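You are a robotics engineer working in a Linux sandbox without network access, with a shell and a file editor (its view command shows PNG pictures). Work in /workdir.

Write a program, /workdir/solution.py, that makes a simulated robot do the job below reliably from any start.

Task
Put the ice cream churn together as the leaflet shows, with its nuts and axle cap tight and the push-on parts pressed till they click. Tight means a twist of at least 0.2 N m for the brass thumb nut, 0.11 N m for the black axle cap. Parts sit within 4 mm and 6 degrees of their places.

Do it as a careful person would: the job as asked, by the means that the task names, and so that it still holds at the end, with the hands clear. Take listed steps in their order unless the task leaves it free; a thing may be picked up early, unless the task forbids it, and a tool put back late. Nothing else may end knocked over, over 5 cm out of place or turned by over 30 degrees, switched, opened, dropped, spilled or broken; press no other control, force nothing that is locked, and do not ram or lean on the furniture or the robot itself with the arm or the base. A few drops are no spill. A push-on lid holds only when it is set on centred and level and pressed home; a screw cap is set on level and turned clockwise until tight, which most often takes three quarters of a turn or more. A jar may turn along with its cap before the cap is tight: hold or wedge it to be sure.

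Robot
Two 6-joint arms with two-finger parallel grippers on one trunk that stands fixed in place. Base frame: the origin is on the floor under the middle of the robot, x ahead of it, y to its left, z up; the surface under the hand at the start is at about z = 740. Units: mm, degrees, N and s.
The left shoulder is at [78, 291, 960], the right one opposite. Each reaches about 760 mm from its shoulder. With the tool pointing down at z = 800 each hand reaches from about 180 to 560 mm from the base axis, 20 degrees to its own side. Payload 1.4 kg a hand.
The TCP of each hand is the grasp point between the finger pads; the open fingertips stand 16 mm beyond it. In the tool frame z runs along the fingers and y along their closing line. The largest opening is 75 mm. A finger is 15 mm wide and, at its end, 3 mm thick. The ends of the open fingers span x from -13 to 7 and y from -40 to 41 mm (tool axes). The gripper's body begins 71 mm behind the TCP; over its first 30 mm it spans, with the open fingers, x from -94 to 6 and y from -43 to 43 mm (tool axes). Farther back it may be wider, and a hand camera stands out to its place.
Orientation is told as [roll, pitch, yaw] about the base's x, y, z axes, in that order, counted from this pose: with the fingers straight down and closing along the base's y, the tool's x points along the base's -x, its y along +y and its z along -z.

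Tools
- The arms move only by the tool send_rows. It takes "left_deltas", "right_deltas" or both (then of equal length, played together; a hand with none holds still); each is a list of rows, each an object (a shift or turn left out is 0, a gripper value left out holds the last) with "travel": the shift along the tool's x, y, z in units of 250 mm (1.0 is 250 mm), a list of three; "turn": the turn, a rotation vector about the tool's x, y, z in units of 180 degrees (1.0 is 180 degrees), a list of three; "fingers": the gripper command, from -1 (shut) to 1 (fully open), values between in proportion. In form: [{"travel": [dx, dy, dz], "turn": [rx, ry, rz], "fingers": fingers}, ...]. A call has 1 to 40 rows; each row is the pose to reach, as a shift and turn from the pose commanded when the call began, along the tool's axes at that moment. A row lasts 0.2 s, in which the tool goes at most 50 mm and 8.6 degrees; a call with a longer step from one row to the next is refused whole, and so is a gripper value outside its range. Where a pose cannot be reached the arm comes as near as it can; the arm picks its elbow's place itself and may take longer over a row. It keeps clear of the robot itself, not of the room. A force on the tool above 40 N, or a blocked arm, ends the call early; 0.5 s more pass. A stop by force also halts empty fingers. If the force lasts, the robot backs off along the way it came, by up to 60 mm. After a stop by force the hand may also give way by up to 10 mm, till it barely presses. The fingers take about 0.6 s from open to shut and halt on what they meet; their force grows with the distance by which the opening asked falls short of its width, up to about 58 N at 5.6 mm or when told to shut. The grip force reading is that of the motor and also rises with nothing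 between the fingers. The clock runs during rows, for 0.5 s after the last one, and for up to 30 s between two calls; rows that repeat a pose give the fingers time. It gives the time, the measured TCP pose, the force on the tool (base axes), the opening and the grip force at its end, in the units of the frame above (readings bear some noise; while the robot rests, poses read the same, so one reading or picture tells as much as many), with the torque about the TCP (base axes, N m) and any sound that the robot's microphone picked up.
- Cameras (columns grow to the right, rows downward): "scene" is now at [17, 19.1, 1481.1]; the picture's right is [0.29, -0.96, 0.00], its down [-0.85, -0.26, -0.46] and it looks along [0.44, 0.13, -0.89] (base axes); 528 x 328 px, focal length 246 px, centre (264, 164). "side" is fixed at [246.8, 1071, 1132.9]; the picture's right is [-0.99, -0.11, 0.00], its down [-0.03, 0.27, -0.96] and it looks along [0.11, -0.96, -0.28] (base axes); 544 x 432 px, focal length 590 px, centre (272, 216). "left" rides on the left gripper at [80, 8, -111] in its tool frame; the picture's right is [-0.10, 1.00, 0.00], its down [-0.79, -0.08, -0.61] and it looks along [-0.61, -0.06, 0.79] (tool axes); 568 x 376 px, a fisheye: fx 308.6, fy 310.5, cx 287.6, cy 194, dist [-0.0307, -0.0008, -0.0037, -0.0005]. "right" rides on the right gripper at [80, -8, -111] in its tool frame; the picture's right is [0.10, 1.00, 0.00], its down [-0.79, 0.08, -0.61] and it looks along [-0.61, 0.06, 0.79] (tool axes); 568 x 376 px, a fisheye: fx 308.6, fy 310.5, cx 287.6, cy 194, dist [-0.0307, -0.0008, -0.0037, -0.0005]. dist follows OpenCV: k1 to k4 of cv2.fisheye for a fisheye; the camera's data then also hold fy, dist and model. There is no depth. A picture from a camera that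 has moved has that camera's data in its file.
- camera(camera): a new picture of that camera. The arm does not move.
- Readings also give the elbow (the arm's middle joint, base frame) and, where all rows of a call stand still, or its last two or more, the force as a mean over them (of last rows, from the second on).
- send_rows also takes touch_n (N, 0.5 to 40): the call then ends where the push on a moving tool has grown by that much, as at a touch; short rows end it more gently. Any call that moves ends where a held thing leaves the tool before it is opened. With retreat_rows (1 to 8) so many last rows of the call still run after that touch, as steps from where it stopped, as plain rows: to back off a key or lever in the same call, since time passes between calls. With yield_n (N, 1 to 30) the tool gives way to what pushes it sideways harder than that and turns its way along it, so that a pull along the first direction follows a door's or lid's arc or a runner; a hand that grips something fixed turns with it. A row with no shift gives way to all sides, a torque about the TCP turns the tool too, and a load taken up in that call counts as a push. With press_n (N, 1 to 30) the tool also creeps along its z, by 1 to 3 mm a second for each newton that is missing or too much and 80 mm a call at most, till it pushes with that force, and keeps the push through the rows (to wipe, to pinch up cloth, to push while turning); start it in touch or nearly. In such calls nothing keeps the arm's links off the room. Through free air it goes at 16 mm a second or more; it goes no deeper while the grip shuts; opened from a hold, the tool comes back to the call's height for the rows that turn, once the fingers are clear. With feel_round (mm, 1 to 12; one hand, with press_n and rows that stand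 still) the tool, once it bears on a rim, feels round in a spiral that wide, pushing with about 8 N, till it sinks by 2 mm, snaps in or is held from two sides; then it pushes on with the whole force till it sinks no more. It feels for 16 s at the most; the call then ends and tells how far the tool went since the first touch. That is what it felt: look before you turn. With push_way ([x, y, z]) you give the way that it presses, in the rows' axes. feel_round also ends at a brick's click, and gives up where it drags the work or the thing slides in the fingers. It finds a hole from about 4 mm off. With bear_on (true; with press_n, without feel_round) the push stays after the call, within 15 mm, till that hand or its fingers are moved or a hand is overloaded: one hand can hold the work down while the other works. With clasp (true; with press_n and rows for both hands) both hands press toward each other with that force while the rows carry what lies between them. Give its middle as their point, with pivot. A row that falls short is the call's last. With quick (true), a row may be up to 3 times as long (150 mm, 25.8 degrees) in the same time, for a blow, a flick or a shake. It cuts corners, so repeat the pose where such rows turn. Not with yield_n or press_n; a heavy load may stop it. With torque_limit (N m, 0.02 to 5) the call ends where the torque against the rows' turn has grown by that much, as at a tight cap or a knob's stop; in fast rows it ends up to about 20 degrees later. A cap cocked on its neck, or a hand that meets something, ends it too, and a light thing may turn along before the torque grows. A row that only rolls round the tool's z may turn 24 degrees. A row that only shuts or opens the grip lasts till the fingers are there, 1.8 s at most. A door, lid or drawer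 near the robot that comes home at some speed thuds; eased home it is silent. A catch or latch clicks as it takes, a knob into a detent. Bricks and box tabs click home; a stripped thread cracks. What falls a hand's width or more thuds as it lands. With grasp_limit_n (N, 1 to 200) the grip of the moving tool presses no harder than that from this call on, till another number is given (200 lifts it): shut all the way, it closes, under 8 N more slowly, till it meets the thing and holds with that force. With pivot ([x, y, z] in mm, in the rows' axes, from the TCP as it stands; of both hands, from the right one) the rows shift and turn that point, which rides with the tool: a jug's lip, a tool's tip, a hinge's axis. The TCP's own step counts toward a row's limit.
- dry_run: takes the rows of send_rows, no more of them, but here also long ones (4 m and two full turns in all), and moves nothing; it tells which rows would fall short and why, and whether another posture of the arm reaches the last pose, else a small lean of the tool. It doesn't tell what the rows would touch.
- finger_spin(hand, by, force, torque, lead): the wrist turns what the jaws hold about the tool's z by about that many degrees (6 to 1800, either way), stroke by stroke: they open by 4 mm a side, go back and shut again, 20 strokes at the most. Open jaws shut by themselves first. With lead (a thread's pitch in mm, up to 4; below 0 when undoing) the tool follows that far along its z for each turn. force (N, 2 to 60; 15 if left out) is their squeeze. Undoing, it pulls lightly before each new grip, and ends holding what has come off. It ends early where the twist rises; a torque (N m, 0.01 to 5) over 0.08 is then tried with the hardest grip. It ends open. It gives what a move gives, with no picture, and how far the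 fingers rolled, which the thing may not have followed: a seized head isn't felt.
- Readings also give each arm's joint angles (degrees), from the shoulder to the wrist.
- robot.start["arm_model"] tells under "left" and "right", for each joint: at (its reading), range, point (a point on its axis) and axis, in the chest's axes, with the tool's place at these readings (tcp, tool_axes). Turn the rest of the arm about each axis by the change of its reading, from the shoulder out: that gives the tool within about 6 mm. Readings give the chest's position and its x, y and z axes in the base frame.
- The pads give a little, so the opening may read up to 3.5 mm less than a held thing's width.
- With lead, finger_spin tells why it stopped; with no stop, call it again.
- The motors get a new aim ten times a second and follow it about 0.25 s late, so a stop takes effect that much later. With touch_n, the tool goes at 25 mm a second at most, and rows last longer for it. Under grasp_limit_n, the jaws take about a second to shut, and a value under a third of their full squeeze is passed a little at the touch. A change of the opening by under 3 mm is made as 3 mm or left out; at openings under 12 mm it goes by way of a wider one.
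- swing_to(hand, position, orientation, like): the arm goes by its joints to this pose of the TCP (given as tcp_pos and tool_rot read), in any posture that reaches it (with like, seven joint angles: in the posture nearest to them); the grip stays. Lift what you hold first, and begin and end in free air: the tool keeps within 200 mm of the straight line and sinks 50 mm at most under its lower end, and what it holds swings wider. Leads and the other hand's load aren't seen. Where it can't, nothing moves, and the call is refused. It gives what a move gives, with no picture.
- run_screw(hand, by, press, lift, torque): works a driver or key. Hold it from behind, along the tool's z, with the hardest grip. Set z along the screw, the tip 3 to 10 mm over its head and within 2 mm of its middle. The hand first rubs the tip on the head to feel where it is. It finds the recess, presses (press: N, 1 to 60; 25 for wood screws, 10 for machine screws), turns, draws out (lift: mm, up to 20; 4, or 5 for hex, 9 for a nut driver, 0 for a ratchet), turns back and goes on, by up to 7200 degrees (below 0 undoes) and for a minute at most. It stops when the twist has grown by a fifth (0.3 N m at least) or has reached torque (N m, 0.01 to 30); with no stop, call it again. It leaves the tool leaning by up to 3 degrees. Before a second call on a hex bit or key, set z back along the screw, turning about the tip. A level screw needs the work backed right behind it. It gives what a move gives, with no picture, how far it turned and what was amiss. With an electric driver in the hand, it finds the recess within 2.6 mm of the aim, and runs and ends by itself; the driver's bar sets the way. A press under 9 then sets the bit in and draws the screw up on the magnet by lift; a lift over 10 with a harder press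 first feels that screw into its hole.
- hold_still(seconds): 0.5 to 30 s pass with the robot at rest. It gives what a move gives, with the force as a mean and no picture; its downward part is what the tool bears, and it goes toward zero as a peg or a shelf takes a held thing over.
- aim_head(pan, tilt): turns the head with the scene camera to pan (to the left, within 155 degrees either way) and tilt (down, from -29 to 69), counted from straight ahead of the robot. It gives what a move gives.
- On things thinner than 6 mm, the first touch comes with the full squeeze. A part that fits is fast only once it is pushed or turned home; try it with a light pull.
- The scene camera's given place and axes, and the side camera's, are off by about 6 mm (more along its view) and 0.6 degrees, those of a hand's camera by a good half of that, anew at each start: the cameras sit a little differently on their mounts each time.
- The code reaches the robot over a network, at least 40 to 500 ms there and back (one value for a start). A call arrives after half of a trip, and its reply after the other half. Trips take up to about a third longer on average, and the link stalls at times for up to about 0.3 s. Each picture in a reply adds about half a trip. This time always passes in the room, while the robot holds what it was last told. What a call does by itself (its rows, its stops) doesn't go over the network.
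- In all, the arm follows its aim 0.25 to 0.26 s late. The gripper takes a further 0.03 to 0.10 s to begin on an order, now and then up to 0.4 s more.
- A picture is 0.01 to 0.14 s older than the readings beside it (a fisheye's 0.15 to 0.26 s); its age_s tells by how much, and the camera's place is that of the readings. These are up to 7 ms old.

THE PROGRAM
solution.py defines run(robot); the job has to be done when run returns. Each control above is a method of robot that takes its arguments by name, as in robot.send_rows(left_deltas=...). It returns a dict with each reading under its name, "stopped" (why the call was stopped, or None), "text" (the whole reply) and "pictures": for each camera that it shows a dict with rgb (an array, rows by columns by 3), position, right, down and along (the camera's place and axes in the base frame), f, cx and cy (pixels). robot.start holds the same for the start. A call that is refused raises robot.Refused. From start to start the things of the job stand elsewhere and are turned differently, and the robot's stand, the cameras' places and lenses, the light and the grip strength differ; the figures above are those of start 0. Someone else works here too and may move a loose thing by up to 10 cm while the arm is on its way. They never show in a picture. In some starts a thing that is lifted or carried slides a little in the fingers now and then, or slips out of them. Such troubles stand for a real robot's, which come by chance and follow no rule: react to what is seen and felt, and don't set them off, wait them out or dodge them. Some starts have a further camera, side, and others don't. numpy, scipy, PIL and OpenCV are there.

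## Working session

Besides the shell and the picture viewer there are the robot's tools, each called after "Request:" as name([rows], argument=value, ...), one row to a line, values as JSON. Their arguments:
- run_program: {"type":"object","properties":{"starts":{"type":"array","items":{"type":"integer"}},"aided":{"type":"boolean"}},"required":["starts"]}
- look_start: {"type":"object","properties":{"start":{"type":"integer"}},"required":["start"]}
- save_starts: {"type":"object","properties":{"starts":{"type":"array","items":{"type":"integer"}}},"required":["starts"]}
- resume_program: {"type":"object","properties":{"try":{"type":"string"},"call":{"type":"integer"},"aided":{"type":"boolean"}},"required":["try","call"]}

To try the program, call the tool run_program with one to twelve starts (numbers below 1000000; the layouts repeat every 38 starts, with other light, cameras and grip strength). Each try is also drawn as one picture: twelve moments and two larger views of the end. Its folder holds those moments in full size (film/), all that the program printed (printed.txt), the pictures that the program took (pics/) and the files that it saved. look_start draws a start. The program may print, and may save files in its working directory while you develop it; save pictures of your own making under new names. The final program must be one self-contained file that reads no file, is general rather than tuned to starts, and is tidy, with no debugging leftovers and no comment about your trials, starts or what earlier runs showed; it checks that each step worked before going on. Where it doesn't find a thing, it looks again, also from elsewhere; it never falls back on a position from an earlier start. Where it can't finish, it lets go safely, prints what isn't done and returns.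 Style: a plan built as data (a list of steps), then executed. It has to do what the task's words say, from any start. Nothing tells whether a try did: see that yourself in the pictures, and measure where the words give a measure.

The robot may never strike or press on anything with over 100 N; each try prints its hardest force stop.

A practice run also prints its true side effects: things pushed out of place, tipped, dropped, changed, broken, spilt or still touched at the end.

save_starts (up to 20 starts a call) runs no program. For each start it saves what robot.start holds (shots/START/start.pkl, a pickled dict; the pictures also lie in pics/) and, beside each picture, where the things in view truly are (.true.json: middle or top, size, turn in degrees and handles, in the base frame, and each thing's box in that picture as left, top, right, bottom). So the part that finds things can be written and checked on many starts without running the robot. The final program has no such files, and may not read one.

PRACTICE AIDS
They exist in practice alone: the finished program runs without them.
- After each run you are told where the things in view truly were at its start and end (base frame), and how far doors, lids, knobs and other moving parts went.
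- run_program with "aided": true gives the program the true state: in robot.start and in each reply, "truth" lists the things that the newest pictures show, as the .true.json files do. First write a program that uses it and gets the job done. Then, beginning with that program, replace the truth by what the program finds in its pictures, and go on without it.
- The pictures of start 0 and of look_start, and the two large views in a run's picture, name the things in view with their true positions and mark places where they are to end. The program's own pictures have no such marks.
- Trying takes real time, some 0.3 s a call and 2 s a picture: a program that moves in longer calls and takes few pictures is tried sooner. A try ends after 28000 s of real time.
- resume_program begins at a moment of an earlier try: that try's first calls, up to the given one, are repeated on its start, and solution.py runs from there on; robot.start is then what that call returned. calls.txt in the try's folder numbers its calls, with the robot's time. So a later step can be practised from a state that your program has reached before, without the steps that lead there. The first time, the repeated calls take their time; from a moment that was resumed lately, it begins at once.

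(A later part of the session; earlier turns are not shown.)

View /workdir/runs/058_start289/film.png

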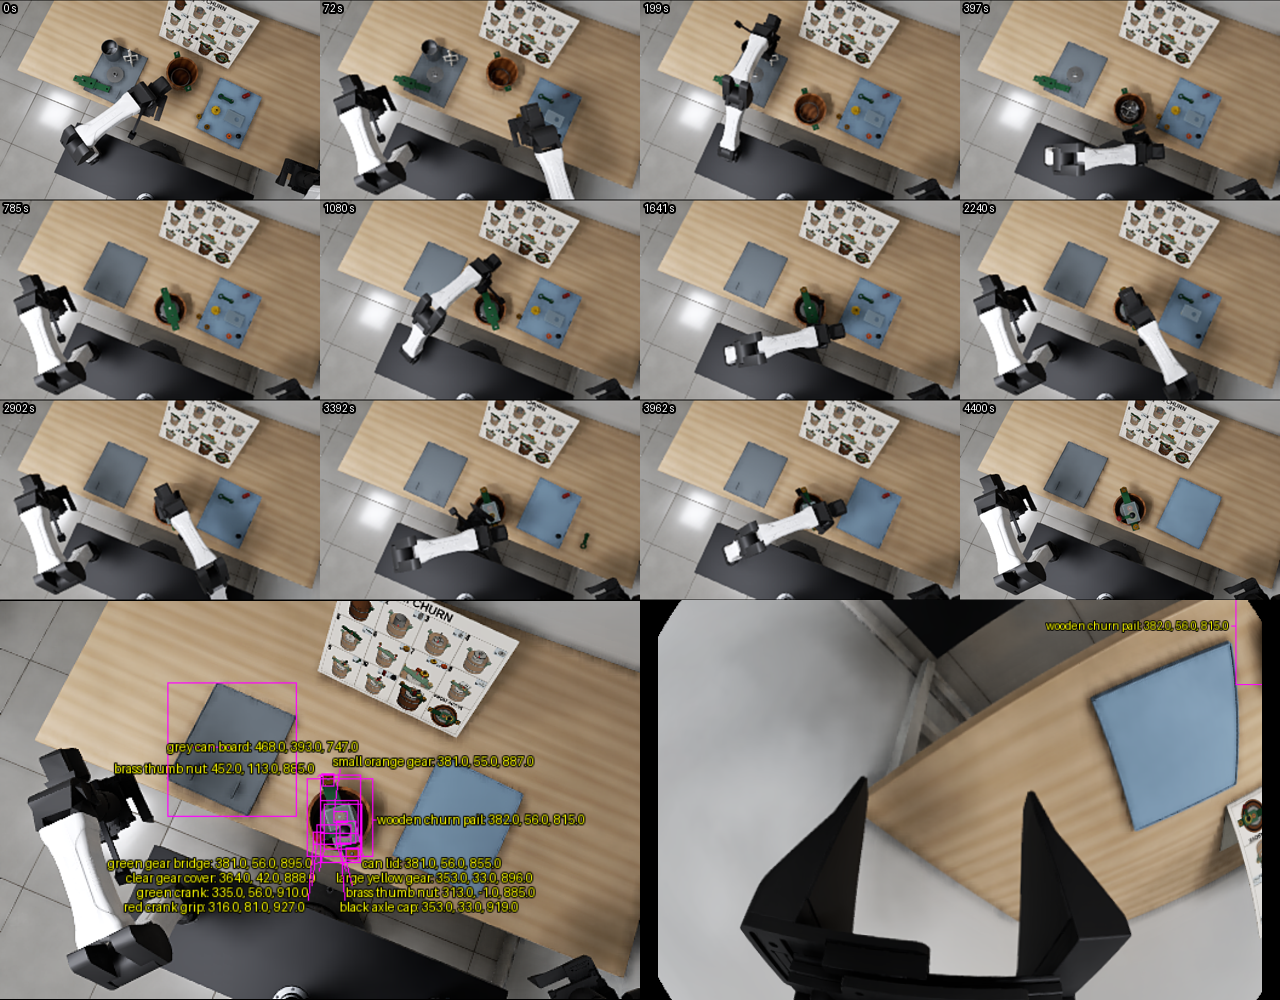

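View /workdir/runs/058_start288/film.png

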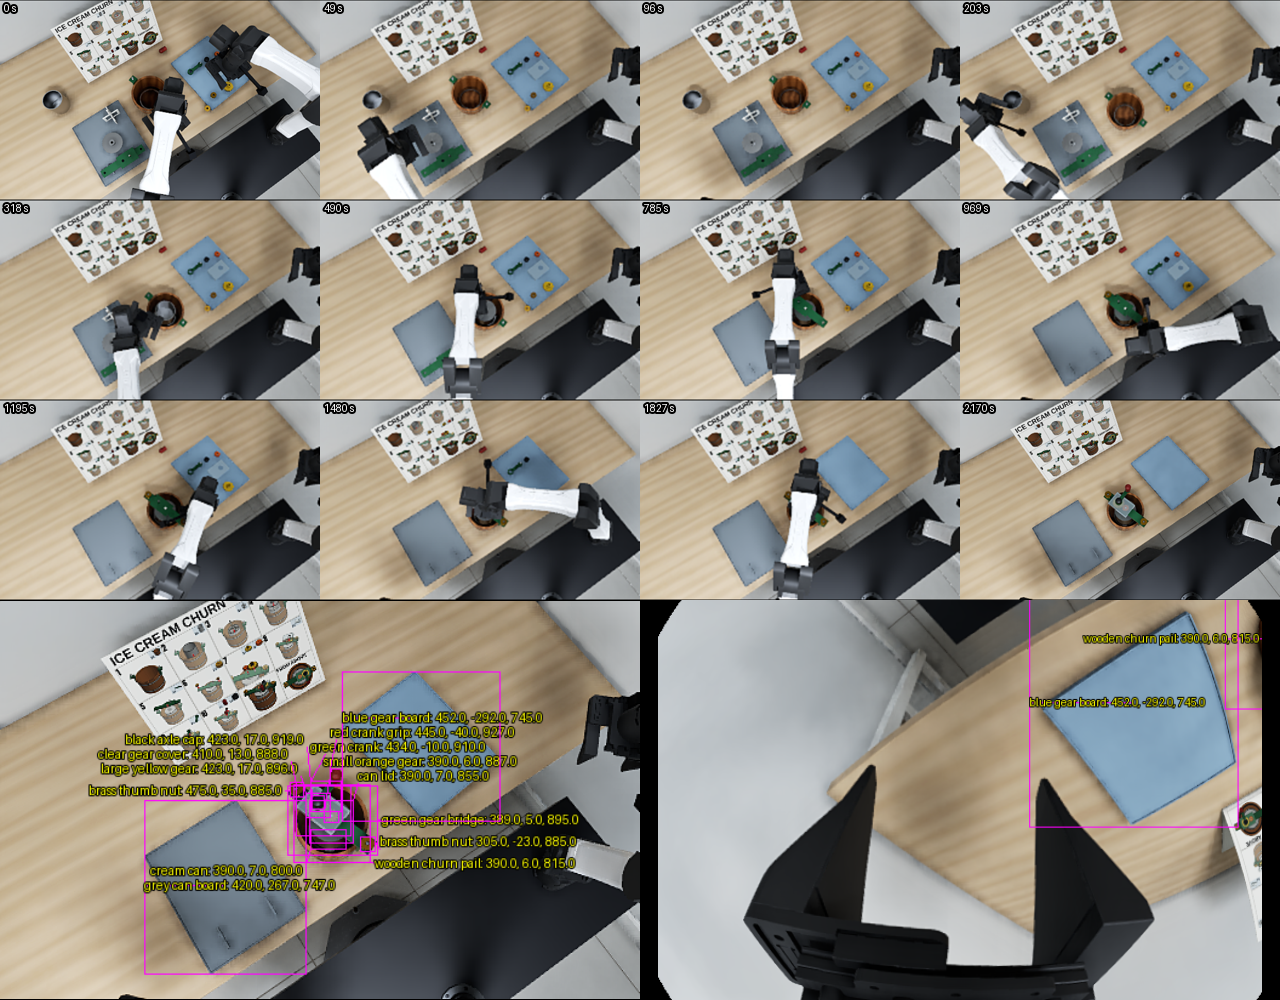

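Request:
run_program(starts=[296])

```text
start 296: the program ran to its end; ended at 1760 s after 984 calls; force stops 0; side effects: none; picture: runs/059_start296/film.png
truly, at the start (base frame, mm): wooden churn pail middle [495.0, 209.0, 815.0], turned -91.0 degrees; cream can middle [476.0, 590.0, 798.0], turned -93.0 degrees; white dasher middle [533.0, 393.0, 809.0], turned 94.0 degrees; can lid middle [375.0, 536.0, 759.0], turned -93.0 degrees; green gear bridge middle [283.0, 541.0, 780.0], turned -93.0 degrees; large yellow gear middle [357.0, -7.0, 762.0], turned -80.0 degrees; brass thumb nut middle [241.0, -146.0, 750.0], turned 94.0 degrees; brass thumb nut middle [363.0, 57.0, 750.0], turned 78.0 degrees; small orange gear middle [256.0, -52.0, 753.0], turned -94.0 degrees; clear gear cover middle [319.0, -149.0, 757.0], turned 110.0 degrees; green crank middle [439.0, -15.0, 760.0], turned 10.0 degrees; black axle cap middle [294.0, -24.0, 756.0], turned -89.0 degrees; red crank grip middle [504.0, 103.0, 752.0], turned 76.0 degrees; blue gear board middle [393.0, -70.0, 745.0], turned -80.0 degrees; grey can board middle [383.0, 536.0, 747.0], turned -93.0 degrees
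truly, at the end (base frame, mm): wooden churn pail middle [306.0, 169.0, 815.0], turned -110.0 degrees; cream can middle [305.0, 168.0, 800.0], turned -74.0 degrees; white dasher middle [304.0, 167.0, 823.0], turned 145.0 degrees; can lid middle [304.0, 167.0, 855.0], turned -164.0 degrees; green gear bridge middle [305.0, 169.0, 895.0], turned 70.0 degrees; large yellow gear middle [317.0, 202.0, 896.0], turned -126.0 degrees; brass thumb nut middle [275.0, 84.0, 885.0], turned -4.0 degrees; brass thumb nut middle [336.0, 253.0, 885.0], turned -130.0 degrees; small orange gear middle [304.0, 167.0, 887.0], turned 111.0 degrees; clear gear cover middle [312.0, 189.0, 888.0], turned 70.0 degrees; green crank middle [345.0, 194.0, 910.0], turned 72.0 degrees; black axle cap middle [317.0, 203.0, 919.0], turned -54.0 degrees; red crank grip middle [375.0, 184.0, 927.0], turned -43.0 degrees; grey can board middle [383.0, 536.0, 747.0], turned -93.0 degrees
The churn is put together.
```

```bash
cd /workdir; ls runs/058_start292/pics | wc -l; ls -la --time-style=full-iso runs/058_start292/pics | tail -20; ls -la --time-style=full-iso runs/058_start292; ls runs/058_start291/pics | wc -l; ls runs/058_start289/pics | wc -l; ls; ls dev src 2>/dev/null | head -150; cat build.py; df -h . | tail -1; nproc
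```

```text
614
-rw-r--r-- 1 agent agent    275 1970-01-01 00:00:00.000000000 +0000 879_right.json
-rw-r--r-- 1 agent agent 292928 1970-01-01 00:00:00.000000000 +0000 879_right.png
-rw-r--r-- 1 agent agent    277 1970-01-01 00:00:00.000000000 +0000 881_right.json
-rw-r--r-- 1 agent agent 288350 1970-01-01 00:00:00.000000000 +0000 881_right.png
-rw-r--r-- 1 agent agent    276 1970-01-01 00:00:00.000000000 +0000 883_right.json
-rw-r--r-- 1 agent agent 289673 1970-01-01 00:00:00.000000000 +0000 883_right.png
-rw-r--r-- 1 agent agent    277 1970-01-01 00:00:00.000000000 +0000 886_right.json
-rw-r--r-- 1 agent agent 276797 1970-01-01 00:00:00.000000000 +0000 886_right.png
-rw-r--r-- 1 agent agent    277 1970-01-01 00:00:00.000000000 +0000 891_right.json
-rw-r--r-- 1 agent agent 276908 1970-01-01 00:00:00.000000000 +0000 891_right.png
-rw-r--r-- 1 agent agent    274 1970-01-01 00:00:00.000000000 +0000 896_right.json
-rw-r--r-- 1 agent agent 320878 1970-01-01 00:00:00.000000000 +0000 896_right.png
-rw-r--r-- 1 agent agent    273 1970-01-01 00:00:00.000000000 +0000 906_right.json
-rw-r--r-- 1 agent agent 320479 1970-01-01 00:00:00.000000000 +0000 906_right.png
-rw-r--r-- 1 agent agent    273 1970-01-01 00:00:00.000000000 +0000 917_right.json
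-rw-r--r-- 1 agent agent 319086 1970-01-01 00:00:00.000000000 +0000 917_right.png
-rw-r--r-- 1 agent agent    272 1970-01-01 00:00:00.000000000 +0000 924_left.json
-rw-r--r-- 1 agent agent 320674 1970-01-01 00:00:00.000000000 +0000 924_left.png
-rw-r--r-- 1 agent agent    274 1970-01-01 00:00:00.000000000 +0000 963_left.json
-rw-r--r-- 1 agent agent 318468 1970-01-01 00:00:00.000000000 +0000 963_left.png
total 256
drwxr-xr-x   4 agent agent   4096 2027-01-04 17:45:09.276588651 +0000 .
drwxr-xr-x 253 agent agent  12288 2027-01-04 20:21:51.697038145 +0000 ..
drwxr-xr-x   2 agent agent 102400 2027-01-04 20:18:16.601027863 +0000 .link
drwxr-xr-x   2 agent agent  20480 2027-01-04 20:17:45.069026355 +0000 pics
-rw-r--r--   1 agent agent    150 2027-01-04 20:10:09.869004594 +0000 printed.txt
-rw-r--r--   1 agent agent 112267 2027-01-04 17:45:08.913037784 +0000 solution.py
406
1192
build.py
dev
final_048.py
final_053.py
mont.py
pics
runs
shots
solution.py
src
src_old1
src_old2
src_old3
src_old4
src_old5
src_old6
start0
tools_truth.py
v
dev:
a_geom0.py
ba.py
base0.py
cal008.pkl
capsl.pkl
ch.py
collect1.py
collect2.py
core.py
crops.py
dr.py
drop.py
e1.py
e10.py
e100.py
e101.py
e102.py
e103.py
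e104.py
e105.py
e106.py
e107.py
e108.py
e109.py
e110.py
e111.py
e112.py
e113.py
e114.py
e115.py
e116.py
e117.py
e118.py
e119.py
e120.py
e2.py
e3.py
e4.py
e40.py
e41.py
e42.py
e43.py
e44.py
e45.py
e46.py
e47.py
e48.py
e5.py
e6.py
e7.py
e8.py
e9.py
ed.py
end058.py
endcheck.py
fc.py
fits.py
fv.py
grips.pkl
hooks.py
inhand.pkl
kin0.py
lay.py
lg.sh
lint.py
main.py
off.py
offh.py
p1.py
p2.py
p3.py
plays.py
plot.py
pq.py
pv.py
r1.py
r2.py
rect.py
said.py
shapes0.py
sheet.py
slides.py
t1.py
t10.py
t100.py
t101.py
t102.py
t103.py
t104.py
t105.pkl
t105.py
t106.py
t107.py
t108.py
t109.py
t11.py
t12.py
t13.py
t14.py
t15.py
t16.py
t17.py
t18.py
t19.py
t2.py
t20.py
t21.py
t22.py
t23.py
t24.py
t25.py
t26.py
t27.py
t28.py
t29.py
t3.py
t30.py
t31.py
t32.py
t33.py
t34.py
t35.py
t36.py
t37.py
t38.py
t39.py
t4.py
t40.py
t41.py
t42.py
t43.py
t44.py
t45.py
t46.py
t47.py
t48.py
t49.py
t5.py
t50.py
t6.py
t60.py
t61.py
t62.py
t63.py
t64.py
t65.py
t66.py
t67.py
t7.py
import glob,sys
def text(): return ''.join(open(f).read() for f in sorted(glob.glob('/workdir/src/[a-z]_*.py')))
if __name__=='__main__':
    t=text()
    open('/workdir/dev/core.py','w').write(t)
    if len(sys.argv)>1:
        for f in sys.argv[1:]:
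            if f!='final': t+='\n\n'+open(f).read()
        open('/workdir/solution.py','w').write(t)
/dev/vda        252G   26G   57G  31% /
2
```

```bash
cd /workdir && ls runs/058_start292/pics/*.png | xargs -n1 basename | sort -n | tail -130 | tr '\n' ' '; echo; cat mont.py; echo ----; cat dev/sheet.py; echo ----; cat dev/hooks.py; echo ---; cat dev/main.py; ls src; cat runs/058_start292/pics/963_left.json
```

```text
1040_left.png 1050_left.png 1059_left.png 1070_left.png 1080_left.png 1090_left.png 1097_left.png 1106_left.png 1117_left.png 1127_left.png 1134_left.png 1143_left.png 1151_left.png 1162_left.png 1166_left.png 1174_left.png 1176_left.png 1178_left.png 1181_left.png 1183_left.png 1185_left.png 1188_left.png 1192_left.png 1195_left.png 1205_left.png 1215_left.png 1225_left.png 1233_left.png 1242_left.png 1252_left.png 1261_left.png 1272_left.png 1280_left.png 1287_left.png 1297_left.png 1306_left.png 1315_left.png 1324_left.png 1329_left.png 1338_left.png 1340_left.png 1342_left.png 1344_left.png 1346_left.png 1348_left.png 1351_left.png 1356_left.png 1360_left.png 1370_left.png 1379_left.png 1387_left.png 1396_left.png 1406_left.png 1415_left.png 1424_left.png 1433_left.png 1442_left.png 1451_left.png 1460_left.png 1469_left.png 1479_left.png 1488_left.png 1493_left.png 1501_left.png 1503_left.png 1505_left.png 1507_left.png 1509_left.png 1511_left.png 1514_left.png 1519_left.png 1523_left.png 1533_left.png 1543_left.png 1552_left.png 1559_left.png 1565_left.png 1574_left.png 1580_left.png 1589_left.png 1598_left.png 1608_left.png 1618_left.png 1627_left.png 1636_left.png 1644_left.png 1649_left.png 1657_left.png 1659_left.png 1661_left.png 1664_left.png 1666_left.png 1668_left.png 1671_left.png 1676_left.png 1680_left.png 1690_left.png 1700_left.png 1709_left.png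 1718_left.png 1727_left.png 1737_left.png 1747_left.png 1756_left.png 1766_left.png 1776_left.png 1786_left.png 1795_left.png 1805_left.png 1814_left.png 1819_left.png 1827_left.png 1830_left.png 1832_left.png 1835_left.png 1837_left.png 1839_left.png 1842_left.png 1846_left.png 1850_left.png 1861_left.png 1871_left.png 1880_left.png 1890_left.png 1898_left.png 1908_left.png 1918_left.png 1927_left.png 1937_left.png 1947_left.png 
import sys
from PIL import Image, ImageDraw
def mont(files,out,cols=3,scale=1,rot=False,crop=None):
    ims=[Image.open(f).convert('RGB') if isinstance(f,str) else Image.fromarray(f) for f in files]
    if crop: ims=[i.crop(crop) for i in ims]
    if rot: ims=[i.rotate(180) for i in ims]
    ims=[i.resize((int(i.width*scale),int(i.height*scale)),Image.LANCZOS) for i in ims]
    W=max(i.width for i in ims);H=max(i.height for i in ims)
    m=Image.new('RGB',(W*min(cols,len(ims)),H*((len(ims)+cols-1)//cols)))
    for i,im in enumerate(ims):
        m.paste(im,((i%cols)*W,(i//cols)*H))
        if isinstance(files[i],str): ImageDraw.Draw(m).text(((i%cols)*W+3,(i//cols)*H+3),files[i].split('/')[-1],fill=(255,0,255))
    m.save(out)
if __name__=='__main__':
    import argparse
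    p=argparse.ArgumentParser(); p.add_argument('f',nargs='+'); p.add_argument('-c',type=int,default=3); p.add_argument('-s',type=float,default=1); p.add_argument('-r',action='store_true'); p.add_argument('-o',default='v/a.png'); p.add_argument('-k',default=None)
    a=p.parse_args(); mont(a.f,a.o,a.c,a.s,a.r,tuple(map(int,a.k.split(','))) if a.k else None)
----
import sys,glob
from PIL import Image,ImageDraw
run=sys.argv[1].replace('_','_start'); d='/workdir/runs/'+run
fs=sorted(glob.glob(d+'/pics/*.png'),key=lambda f:int(f.split('/')[-1].split('_')[0]))
fs=[f for f in fs if int(f.split('/')[-1].split('_')[0])>0]
cams=[l.split()[:2] for l in open(d+'/calls.txt') if 'camera' in l]
if len(sys.argv)==2:
    print(len(fs),len(cams)); last=0
    print(' '.join('%s%s'%(c[0],f.split('_')[-1][0]) for f,c in zip(fs,cams) if int(c[0])>300))
else:
    a,b=map(int,sys.argv[2:4]); S=[(f,c) for f,c in zip(fs,cams) if a<=int(c[0])<=b][:9]
    im=Image.new('RGB',(3*426,((len(S)+2)//3)*282))
    for i,(f,c) in enumerate(S):
        p=Image.open(f).crop((142,70,426,258)).resize((426,282),Image.LANCZOS); ImageDraw.Draw(p).text((3,3),' '.join(c),fill='yellow'); im.paste(p,(i%3*426,i//3*282))
    im.save('/workdir/v/a.png')
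----
import pickle,os,sys,time,io
np.set_printoptions(precision=2,suppress=True,linewidth=200,legacy='1.25')
cv2.setNumThreads(0)
class Spy:
    def __init__(s,robot): s.r=robot; s.n=0; s.start=robot.start; s.Refused=robot.Refused; s.truth=robot.start.get('truth')
    def __getattr__(s,k):
        f=getattr(s.r,k)
        def g(**kw):
            r=f(**kw); s.n+=1
            if r.get('truth'): s.truth=r['truth']
            return r
        return g
_G=globals()
class _P(pickle.Pickler):
    def persistent_id(s,o):
        if isinstance(o,Spy): return ('robot',)
        if isinstance(o,type) and _G.get(o.__name__) is o: return ('g',o.__name__)
        if isinstance(o,Shape): return ('shape',[k for k,v in SHAPES.items() if v is o][0])
def save(name,room):
    room.calls=room.arms[0].robot.n
    with open(name+'.pkl','wb') as f: _P(f).dump(room)
    print('SAVED',name,'call',room.calls)
def restore(path,robot):
    class U(pickle.Unpickler):
        def persistent_load(s,p): return robot if p[0]=='robot' else _G[p[1]] if p[0]=='g' else SHAPES[p[1]]
    room=U(open(path,'rb')).load()
    if robot: robot.n=room.calls
    return room
_play=Arm.play
def _logplay(s,aims,**kw):
    try: return _play(s,aims,**kw)
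    finally:
        r=s.reply
        with open('plays.pkl','ab') as f: pickle.dump(dict(n=s.robot.n,h=s.name,rows=len(aims),aim=s.aim,q=s.q,tool=s.tool,by=[sys._getframe(i).f_code.co_name for i in (1,2,3,4)],opening=s.opening,force=r[s.name+'_contact_force'],moment=r[s.name+'_moment'],text=r['text'],lags=s.lags.copy()),f)
Arm.play=_logplay
_look=Arm.look
def _loglook(s):
    v=_look(s); v.n=s.robot.n; v.truth=s.robot.truth; return v
Arm.look=_loglook
_adjust=adjust
def adjust(views,things,reaches,others=(),arms=(),**kw):
    r=_adjust(views,things,reaches,others,arms,**kw)
    by=sys._getframe(1).f_code.co_name
    if by!='search' and hasattr(views[0],'n') and not _G.get('OFFLINE'):
        with open('fits.pkl','ab') as f: pickle.dump(dict(by=by,views=[dict(n=v.n,h=v.arm.name,q=v.q,swing=v.swing,opening=v.opening,nudge=v.nudge,truth=v.truth,cal=(v.arm.calibration.given_mount,v.arm.calibration.errors)) for v in views],things=[dict(kind=t.kind,pose=t.pose,holder=t.holder and t.holder.name,fit=t in things,farther=t.farther,match=t.match,prior=(t.expected,t.spread,t.frame)) for t in dict.fromkeys([*things,*others])]),f)
    return r
def truth(robot,*words):
    for t in robot.truth or []:
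        if any(t['name'].endswith(w) for w in words): print('   T',t['name'],t['centre'],t['yaw'],t['tilt'],t['foot_top_z'])
def sync(room,run,n):
    f=open(f'/workdir/runs/{run}/plays.pkl','rb'); robot=room.arms[0].robot; robot.n=n
    try:
        while 1:
            e=pickle.load(f)
            for a in room.arms:
                if e['n']<=n and e['h']==a.name: a.aim=e['aim']; a.lags=e['lags']
    except EOFError: pass
    for a in room.arms: a.read(robot.start)
---
import traceback
_S={}
def log(*a):
    r=_S['robot']
    with open('log.txt','a') as f: print('%4d %5.0f'%(r.n,r.t),*a,file=f)
def tr(kind,near=None):
    w={'can':'cream can','lid':'can lid','large gear':'yellow gear','small gear':'orange gear','crank':'green crank'}.get(kind,kind)
    L=[t for t in _S['robot'].truth or [] if t['name'].endswith(w)]
    if near is not None: L=sorted(L,key=lambda t:norm(np.array(t['centre'])-near))[:1]
    return ' '.join('T(%d %d %d y%d t%d)'%(*t['centre'],t['yaw'],t['tilt']) for t in L)
def world(th): return th.holder.tool@th.pose if th.holder else th.pose
def desc(th):
    p=world(th); m=apply(p,th.shape.centre)
    return '%s (%.1f %.1f %.1f y%.0f t%.1f m%.2f) %s'%(th.kind,*m,heading(axis(p,0)),angle(axis(p),UP),th.match,tr(th.kind,m))
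def odd(r): return [l for l in r['text'].split('\n') if not l.startswith(('left_','right_','time','chest','left joints','right joints','head','camera','picture'))]
class Spy:
    def __init__(s,robot): s.r=robot; s.n=0; s.start=robot.start; s.Refused=robot.Refused; s.truth=robot.start.get('truth'); s.t=0
    def __getattr__(s,k):
        f=getattr(s.r,k)
        def g(**kw):
            r=f(**kw); s.n+=1; s.t=r.get('time',s.t)
            if r.get('truth'): s.truth=r['truth']
            o=[l for l in odd(r) if k!='camera' or 'heard' in l]
            if o: log('      said',str(o)[:200])
            return r
        return g
def wrap_(owner,name,before=None,after=None):
    f=getattr(owner,name) if owner else _G[name]
    def g(*a,**k):
        if before: before(*a,**k)
        r=f(*a,**k)
        if after: after(r,*a,**k)
        return r
    setattr(owner,name,g) if owner else _G.__setitem__(name,g)
def _gr(g): return 'none' if not g.arm else '%s cost %.1f hold %s tilt %.0f'%(g.arm.name,g.cost,g.hold.point,angle(axis(g.tool),-UP))
def _save(name,room):
    room.calls=_S['robot'].n
    with open('s%d.pkl'%room.calls,'wb') as f: _P(f).dump(room)
    log('==',name,'cpu %.0f'%time.process_time())
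wrap_(None,'survey',None,lambda r,room:[log('  ',desc(t)) for t in room.things])
wrap_(None,'carry_out',lambda room,step,part:_save('%d %s'%(PLAN.index(step),step.part),room))
wrap_(None,'recover',lambda room:log(' recover'))
wrap_(None,'plan_move',None,lambda g,room,th,seats,*a:log(' plan',_gr(g),'direct' if g.ends is seats else g.arm and 'relay %s'%origin(g.ends[0])))
wrap_(None,'inspect',None,lambda r,room,arm,th,*a:log(' inspect',desc(th)))
wrap_(None,'inspect_churn',None,lambda r,room,arm:log(' churn %.2f'%_S['lock'],*[desc(t) for t in room.churn if t.kind=='pail' or t is _S.get('part')]))
wrap_(None,'take_hold',None,lambda r,room,th,g,v:log(' hold',desc(th),'lock %.2f'%_S['lock'],'off',apply(inv(g.arm.tool)@th.pose@g.tool,PAD)-PAD,g.arm.opening))
wrap_(None,'pick',None,lambda r,room,th,g,v:log(' picked',untwist(inv(g.tool@pose(PAD))@inv(inv(g.tool))@th.pose@g.tool@pose(PAD)).round(1),'far %.1f m %.2f'%(th.farther,th.match)))
wrap_(None,'release',lambda room,arm:log(' release',arm.held and desc(arm.held)))
wrap_(None,'better_pail_place',None,lambda r,room:r is None or log(' drag to',origin(r),heading(axis(r,0)).round()))
def _f0(room,th,v): _S['p']=th.pose
def _f1(r,room,th,v):
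    d=untwist(inv(_S['p']@th.frame)@th.pose@th.frame)
    if norm(d[:3])>.5 or norm(d[3:])>1.5: log('    follow',d.round(1),'m %.2f'%th.match)
wrap_(None,'follow',_f0,_f1)
def _run0(s): _S['part']=s.part; _save('fit '+s.part.kind,s.room)
wrap_(Fitting,'run',_run0)
wrap_(Fitting,'approach',None,lambda r,s,p:log(' approach',desc(s.part),'drift',untwist(inv(s.arm.calibration.tool(s.arm.q,s.arm.swing))@s.arm.tool).round(1),'q',s.arm.q.round()))
wrap_(Fitting,'entries',lambda s,g:_S.update(gate=s.place(g)))
wrap_(Fitting,'poke',None,lambda r,s,p,*a:log('  poke aim',untwist(inv(_S['gate'])@p)[[0,1,5]].round(1),'got',s.offset(_S['gate']).round(1),'tilt %.1f m %.2f/%.2f'%(angle(axis(world(s.part)),UP),s.part.match,_S['lock']),tr(s.part.kind,origin(p))))
wrap_(Fitting,'lower',None,lambda r,s,p,h:log('  lower',h,s.offset(p).round(1)))
wrap_(Arm,'bear',None,lambda r,s,f:f!=2.5 and log('   bear',f,origin(world(s.held)).round(1),s.reply[s.name+'_contact_force'],s.opening))
def _st0(s): _S['k']=len(s.twists)
wrap_(Screwing,'stroke',_st0,lambda r,s:log('  stroke',s.part.turned,r,s.arm.opening,' '.join('%d'%(100*t) for t in s.twists[_S['k']:]),tr(s.part.kind,origin(s.seat)),tr('pail')))
wrap_(Screwing,'run',lambda s:log(' screw',s.arm.name,len(s.tools),angle(axis(s.tools[0]),-UP).round()))
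wrap_(None,'search',None,lambda r,c,k,*a:log('   search',k,'%.2f'%r.match,r.middle.round(),round(angle(axis(r.pose),UP))))
wrap_(None,'lock_on',None,lambda r,*a:_S.update(lock=r))
wrap_(None,'survey_again',lambda room,T:log(' survey again'),lambda r,room,T:[log('  ',t in r,desc(t)) for t in T])
def _sw(arm,foot,hub): log(' swing %.1f'%heading(apply(inv(hub)@arm.tool,foot)),arm.name,tr('grip'),tr('crank'),tr('pail'))
wrap_(None,'swing_crank',_sw,lambda r,*a:_sw(*a))
def _cc(room,grip): log(' crank check %.1f'%heading(origin(inv(room.mounted('crank').step.seats(room)[0])@grip.pose)),tr('grip'),tr('crank'),tr('pail'))
wrap_(None,'straighten_crank',_cc,lambda r,*a:_cc(*a))
wrap_(None,'calibrate_by_details',None,lambda r,arms,v:_S.update(arms=arms))
wrap_(None,'survey',None,lambda r,room:[log('   cal',a.calibration.errors.round(1)) for a in room.arms])
def _cap(*a):
    if _S['robot'].t>LIMIT or _S.get('troubles',0)>MAXT: raise SystemExit('dev limit')
wrap_(Arm,'look',_cap)
LIMIT,MAXT=3600,12
def _ti(s,*a):
    Exception.__init__(s,*a); _S['troubles']=_S.get('troubles',0)+1; log('!! trouble',*a,[f.name for f in traceback.extract_stack()[-9:-1] if f.name!='g'])
Trouble.__init__=_ti
MISHAPS=(Trouble,)
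_run=run
def run(robot):
    robot=_S['robot']=Spy(robot)
    if RESUME:
        path=RESUME
        def Room_(robot):
            room=restore(path,robot)
            for a in room.arms: a.read(robot.start)
            for t in room.things: t.__dict__.setdefault('home',t.pose)
            if 'FIX' in _G: FIX(room,robot)
            return room
        _G['survey']=lambda room:None; room=Room_(robot); keep=Room
        class Fake:
            def __new__(c,robot): _G['Room']=keep; return room
        _G['Room']=Fake; del PLAN[:len(room.churn)-1]
    try: _run(robot)
    except BaseException: log(traceback.format_exc()); print(traceback.format_exc()[-60:])
    log('END cpu %.0f'%time.process_time())
RESUME=None
a_geom.py
b_kin.py
c_view.py
d_shape.py
e_fit.py
f_find.py
g_arm.py
h_room.py
i_survey.py
j_grasp.py
k_handle.py
l_mount.py
m_plan.py
{"position": [298.0, 32.7, 1042.2], "right": [-0.7672, 0.6398, -0.0479], "down": [0.4823, 0.6243, 0.6145], "along": [0.423, 0.4483, -0.7874], "f": 308.6, "cx": 287.6, "cy": 194.0, "fy": 310.5, "dist": [-0.0307, -0.0008, -0.0037, -0.0005], "model": "fisheye", "age_s": 0.176}
```

```bash
cd /workdir && P=runs/058_start292/pics; ls $P/*.png | xargs -n1 basename | sort -n | tail -165 | head -36 | tr '\n' ' '; python3 mont.py $(for n in 1040 1059 1080 1162 1166 1174 1176 1178 1181 1183 1185 1188 1192 1195 1205 1947; do echo $P/${n}_left.png; done) -c 4 -s 0.75 -o v/s292_a.png
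```

```text
806_right.png 809_right.png 820_right.png 830_right.png 832_right.png 834_right.png 837_left.png 839_left.png 841_left.png 844_left.png 849_left.png 852_left.png 862_left.png 872_left.png 874_left.png 876_left.png 879_right.png 881_right.png 883_right.png 886_right.png 891_right.png 896_right.png 906_right.png 917_right.png 924_left.png 963_left.png 1006_left.png 1008_left.png 1010_left.png 1013_left.png 1015_left.png 1017_left.png 1020_left.png 1025_left.png 1030_left.png 1040_left.png 
```

View /workdir/v/s292_a.png

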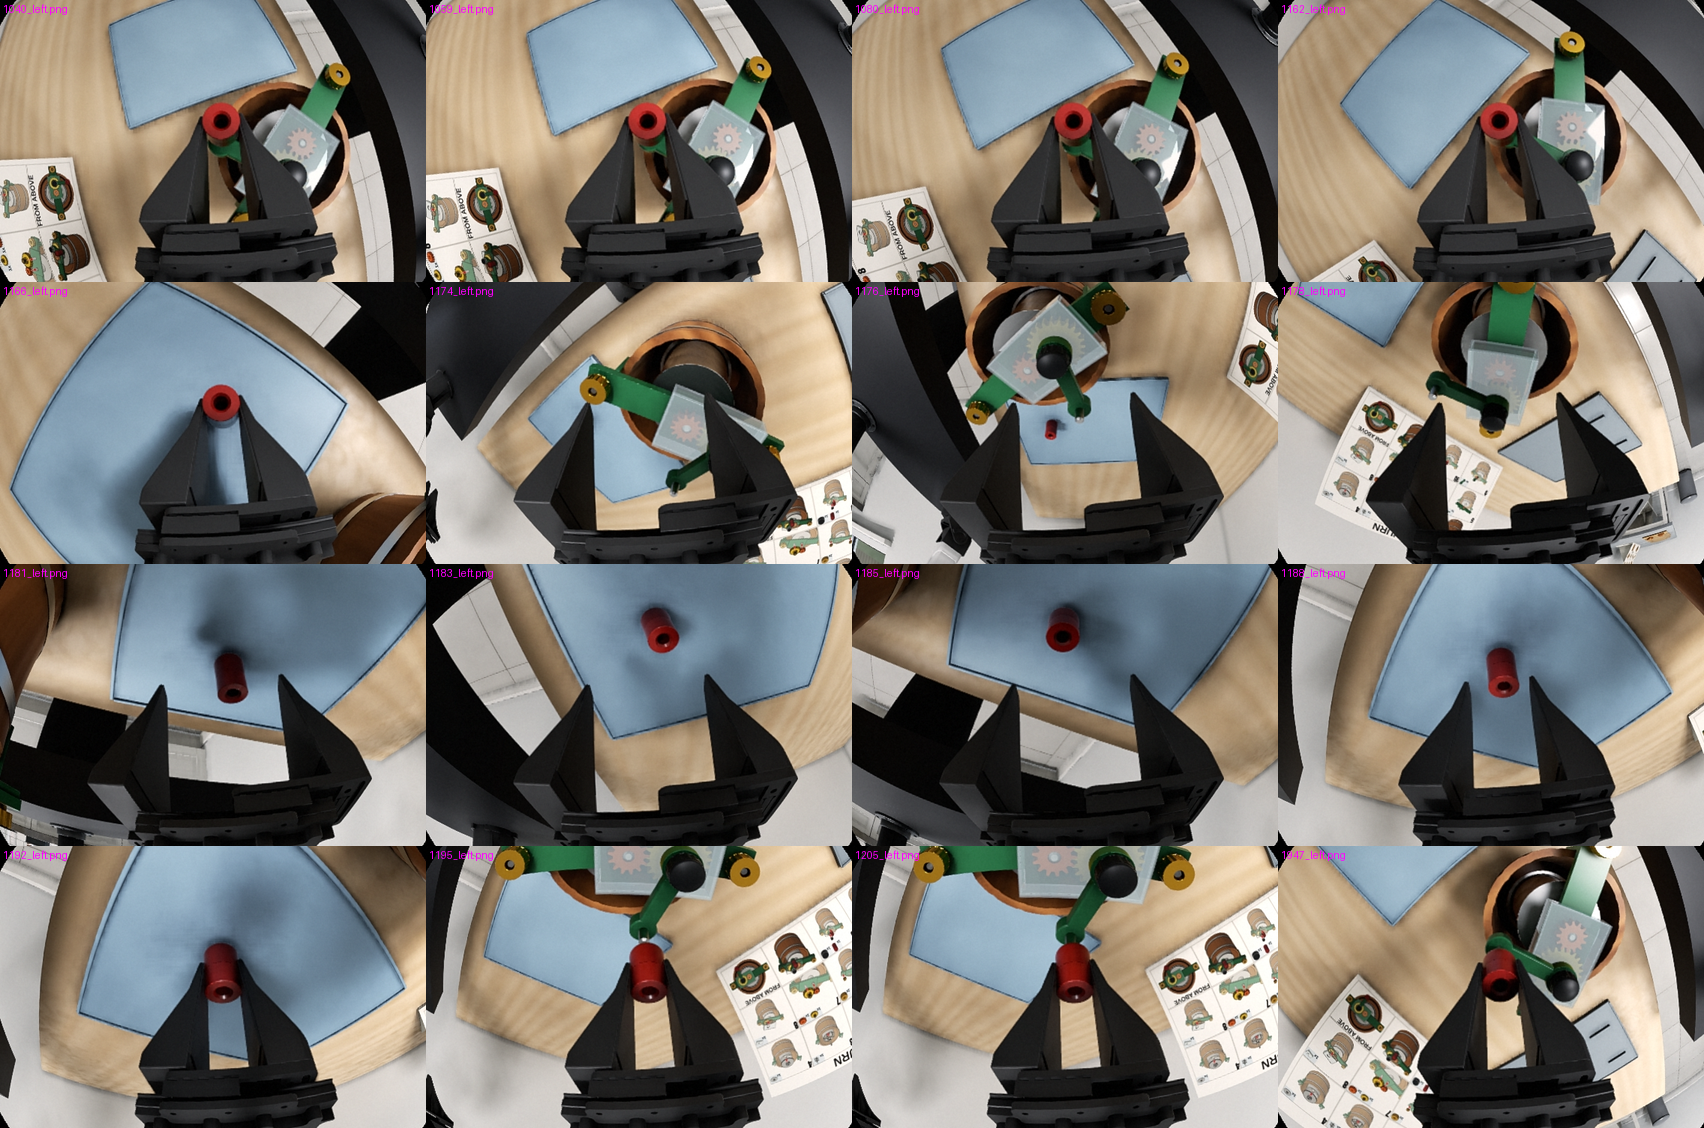

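```bash
cd /workdir && P=runs/058_start292/pics; python3 mont.py $(for n in 1013 1015 1017 1020 1025 1030; do echo $P/${n}_left.png; done) -c 3 -s 2 -k 160,60,420,260 -o v/s292_b.png; for d in runs/05[4789]_start*; do echo $d $(stat -c %y $d/solution.py | cut -c12-19) $(stat -c %y $d/printed.txt | cut -c12-19) $(wc -l < $d/calls.txt 2>/dev/null); done; ls -t dev | head -20; ls runs/055_start260 | head -50
```

```text
runs/054_start248 13:59:19 14:34:36 988
runs/054_start249 13:59:06 14:40:19 1007
runs/054_start250 13:59:06 14:38:20 1033
runs/054_start251 13:59:03 14:34:38 997
runs/054_start252 13:58:52 14:36:53 1014
runs/054_start253 13:59:17 14:38:50 1038
runs/054_start254 13:58:53 14:36:04 1043
runs/054_start255 13:59:19 14:40:00 1079
runs/054_start256 13:58:53 14:33:46 983
runs/054_start257 13:59:19 14:37:29 1034
runs/054_start258 13:58:52 14:41:31 1052
runs/054_start259 13:59:04 14:37:40 1047
runs/057_start272 16:38:26 17:23:48 1026
runs/057_start273 16:38:12 17:23:19 1163
runs/057_start274 16:38:13 17:17:28 1029
runs/057_start275 16:38:13 17:23:39 1016
runs/057_start276 16:38:24 17:29:23 1139
runs/057_start277 16:38:39 17:21:01 1015
runs/057_start278 16:38:38 17:22:05 1077
runs/057_start279 16:38:37 17:32:26 1205
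runs/057_start280 16:38:40 17:18:21 1076
runs/057_start281 16:38:13 17:36:21 1167
runs/057_start282 16:38:25 17:21:44 1120
runs/057_start283 16:38:23 17:20:42 1016
runs/058_start284 17:46:08 19:09:23 1092
runs/058_start285 17:46:08 19:05:16 1074
runs/058_start286 17:45:10 18:58:05 1033
runs/058_start287 17:45:38 19:03:44 1135
runs/058_start288 17:45:10 19:02:56 1055
runs/058_start289 17:46:12 20:05:26 2166
runs/058_start290 17:45:36 18:59:15 1032
runs/058_start291 17:45:11 19:08:25 1083
runs/058_start292 17:45:08 20:10:09
runs/058_start293 17:46:10 19:02:59 1137
runs/058_start294 17:45:38 18:57:22 1026
runs/058_start295 17:45:34 19:00:10 947
runs/059_start296 20:21:51 20:57:02 984
end058.py
core.py
t109.py
t108.py
main.py
e120.py
t107.py
t106.py
t105.pkl
t105.py
t104.py
e119.py
t103.py
t102.py
t101.py
grips.pkl
t100.py
t99.py
t98.py
t97.py
calls.txt
film
film.png
fits.pkl
log.txt
pics
plays.pkl
printed.txt
s103.pkl
s148.pkl
s164.pkl
s202.pkl
s217.pkl
s254.pkl
s269.pkl
s295.pkl
s311.pkl
s455.pkl
s470.pkl
s57.pkl
s616.pkl
s633.pkl
s659.pkl
s675.pkl
s704.pkl
s718.pkl
s745.pkl
s761.pkl
s786.pkl
s800.pkl
s910.pkl
s953.pkl
solution.pybash: runs/058_start292/calls.txt: No such file or directory
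```

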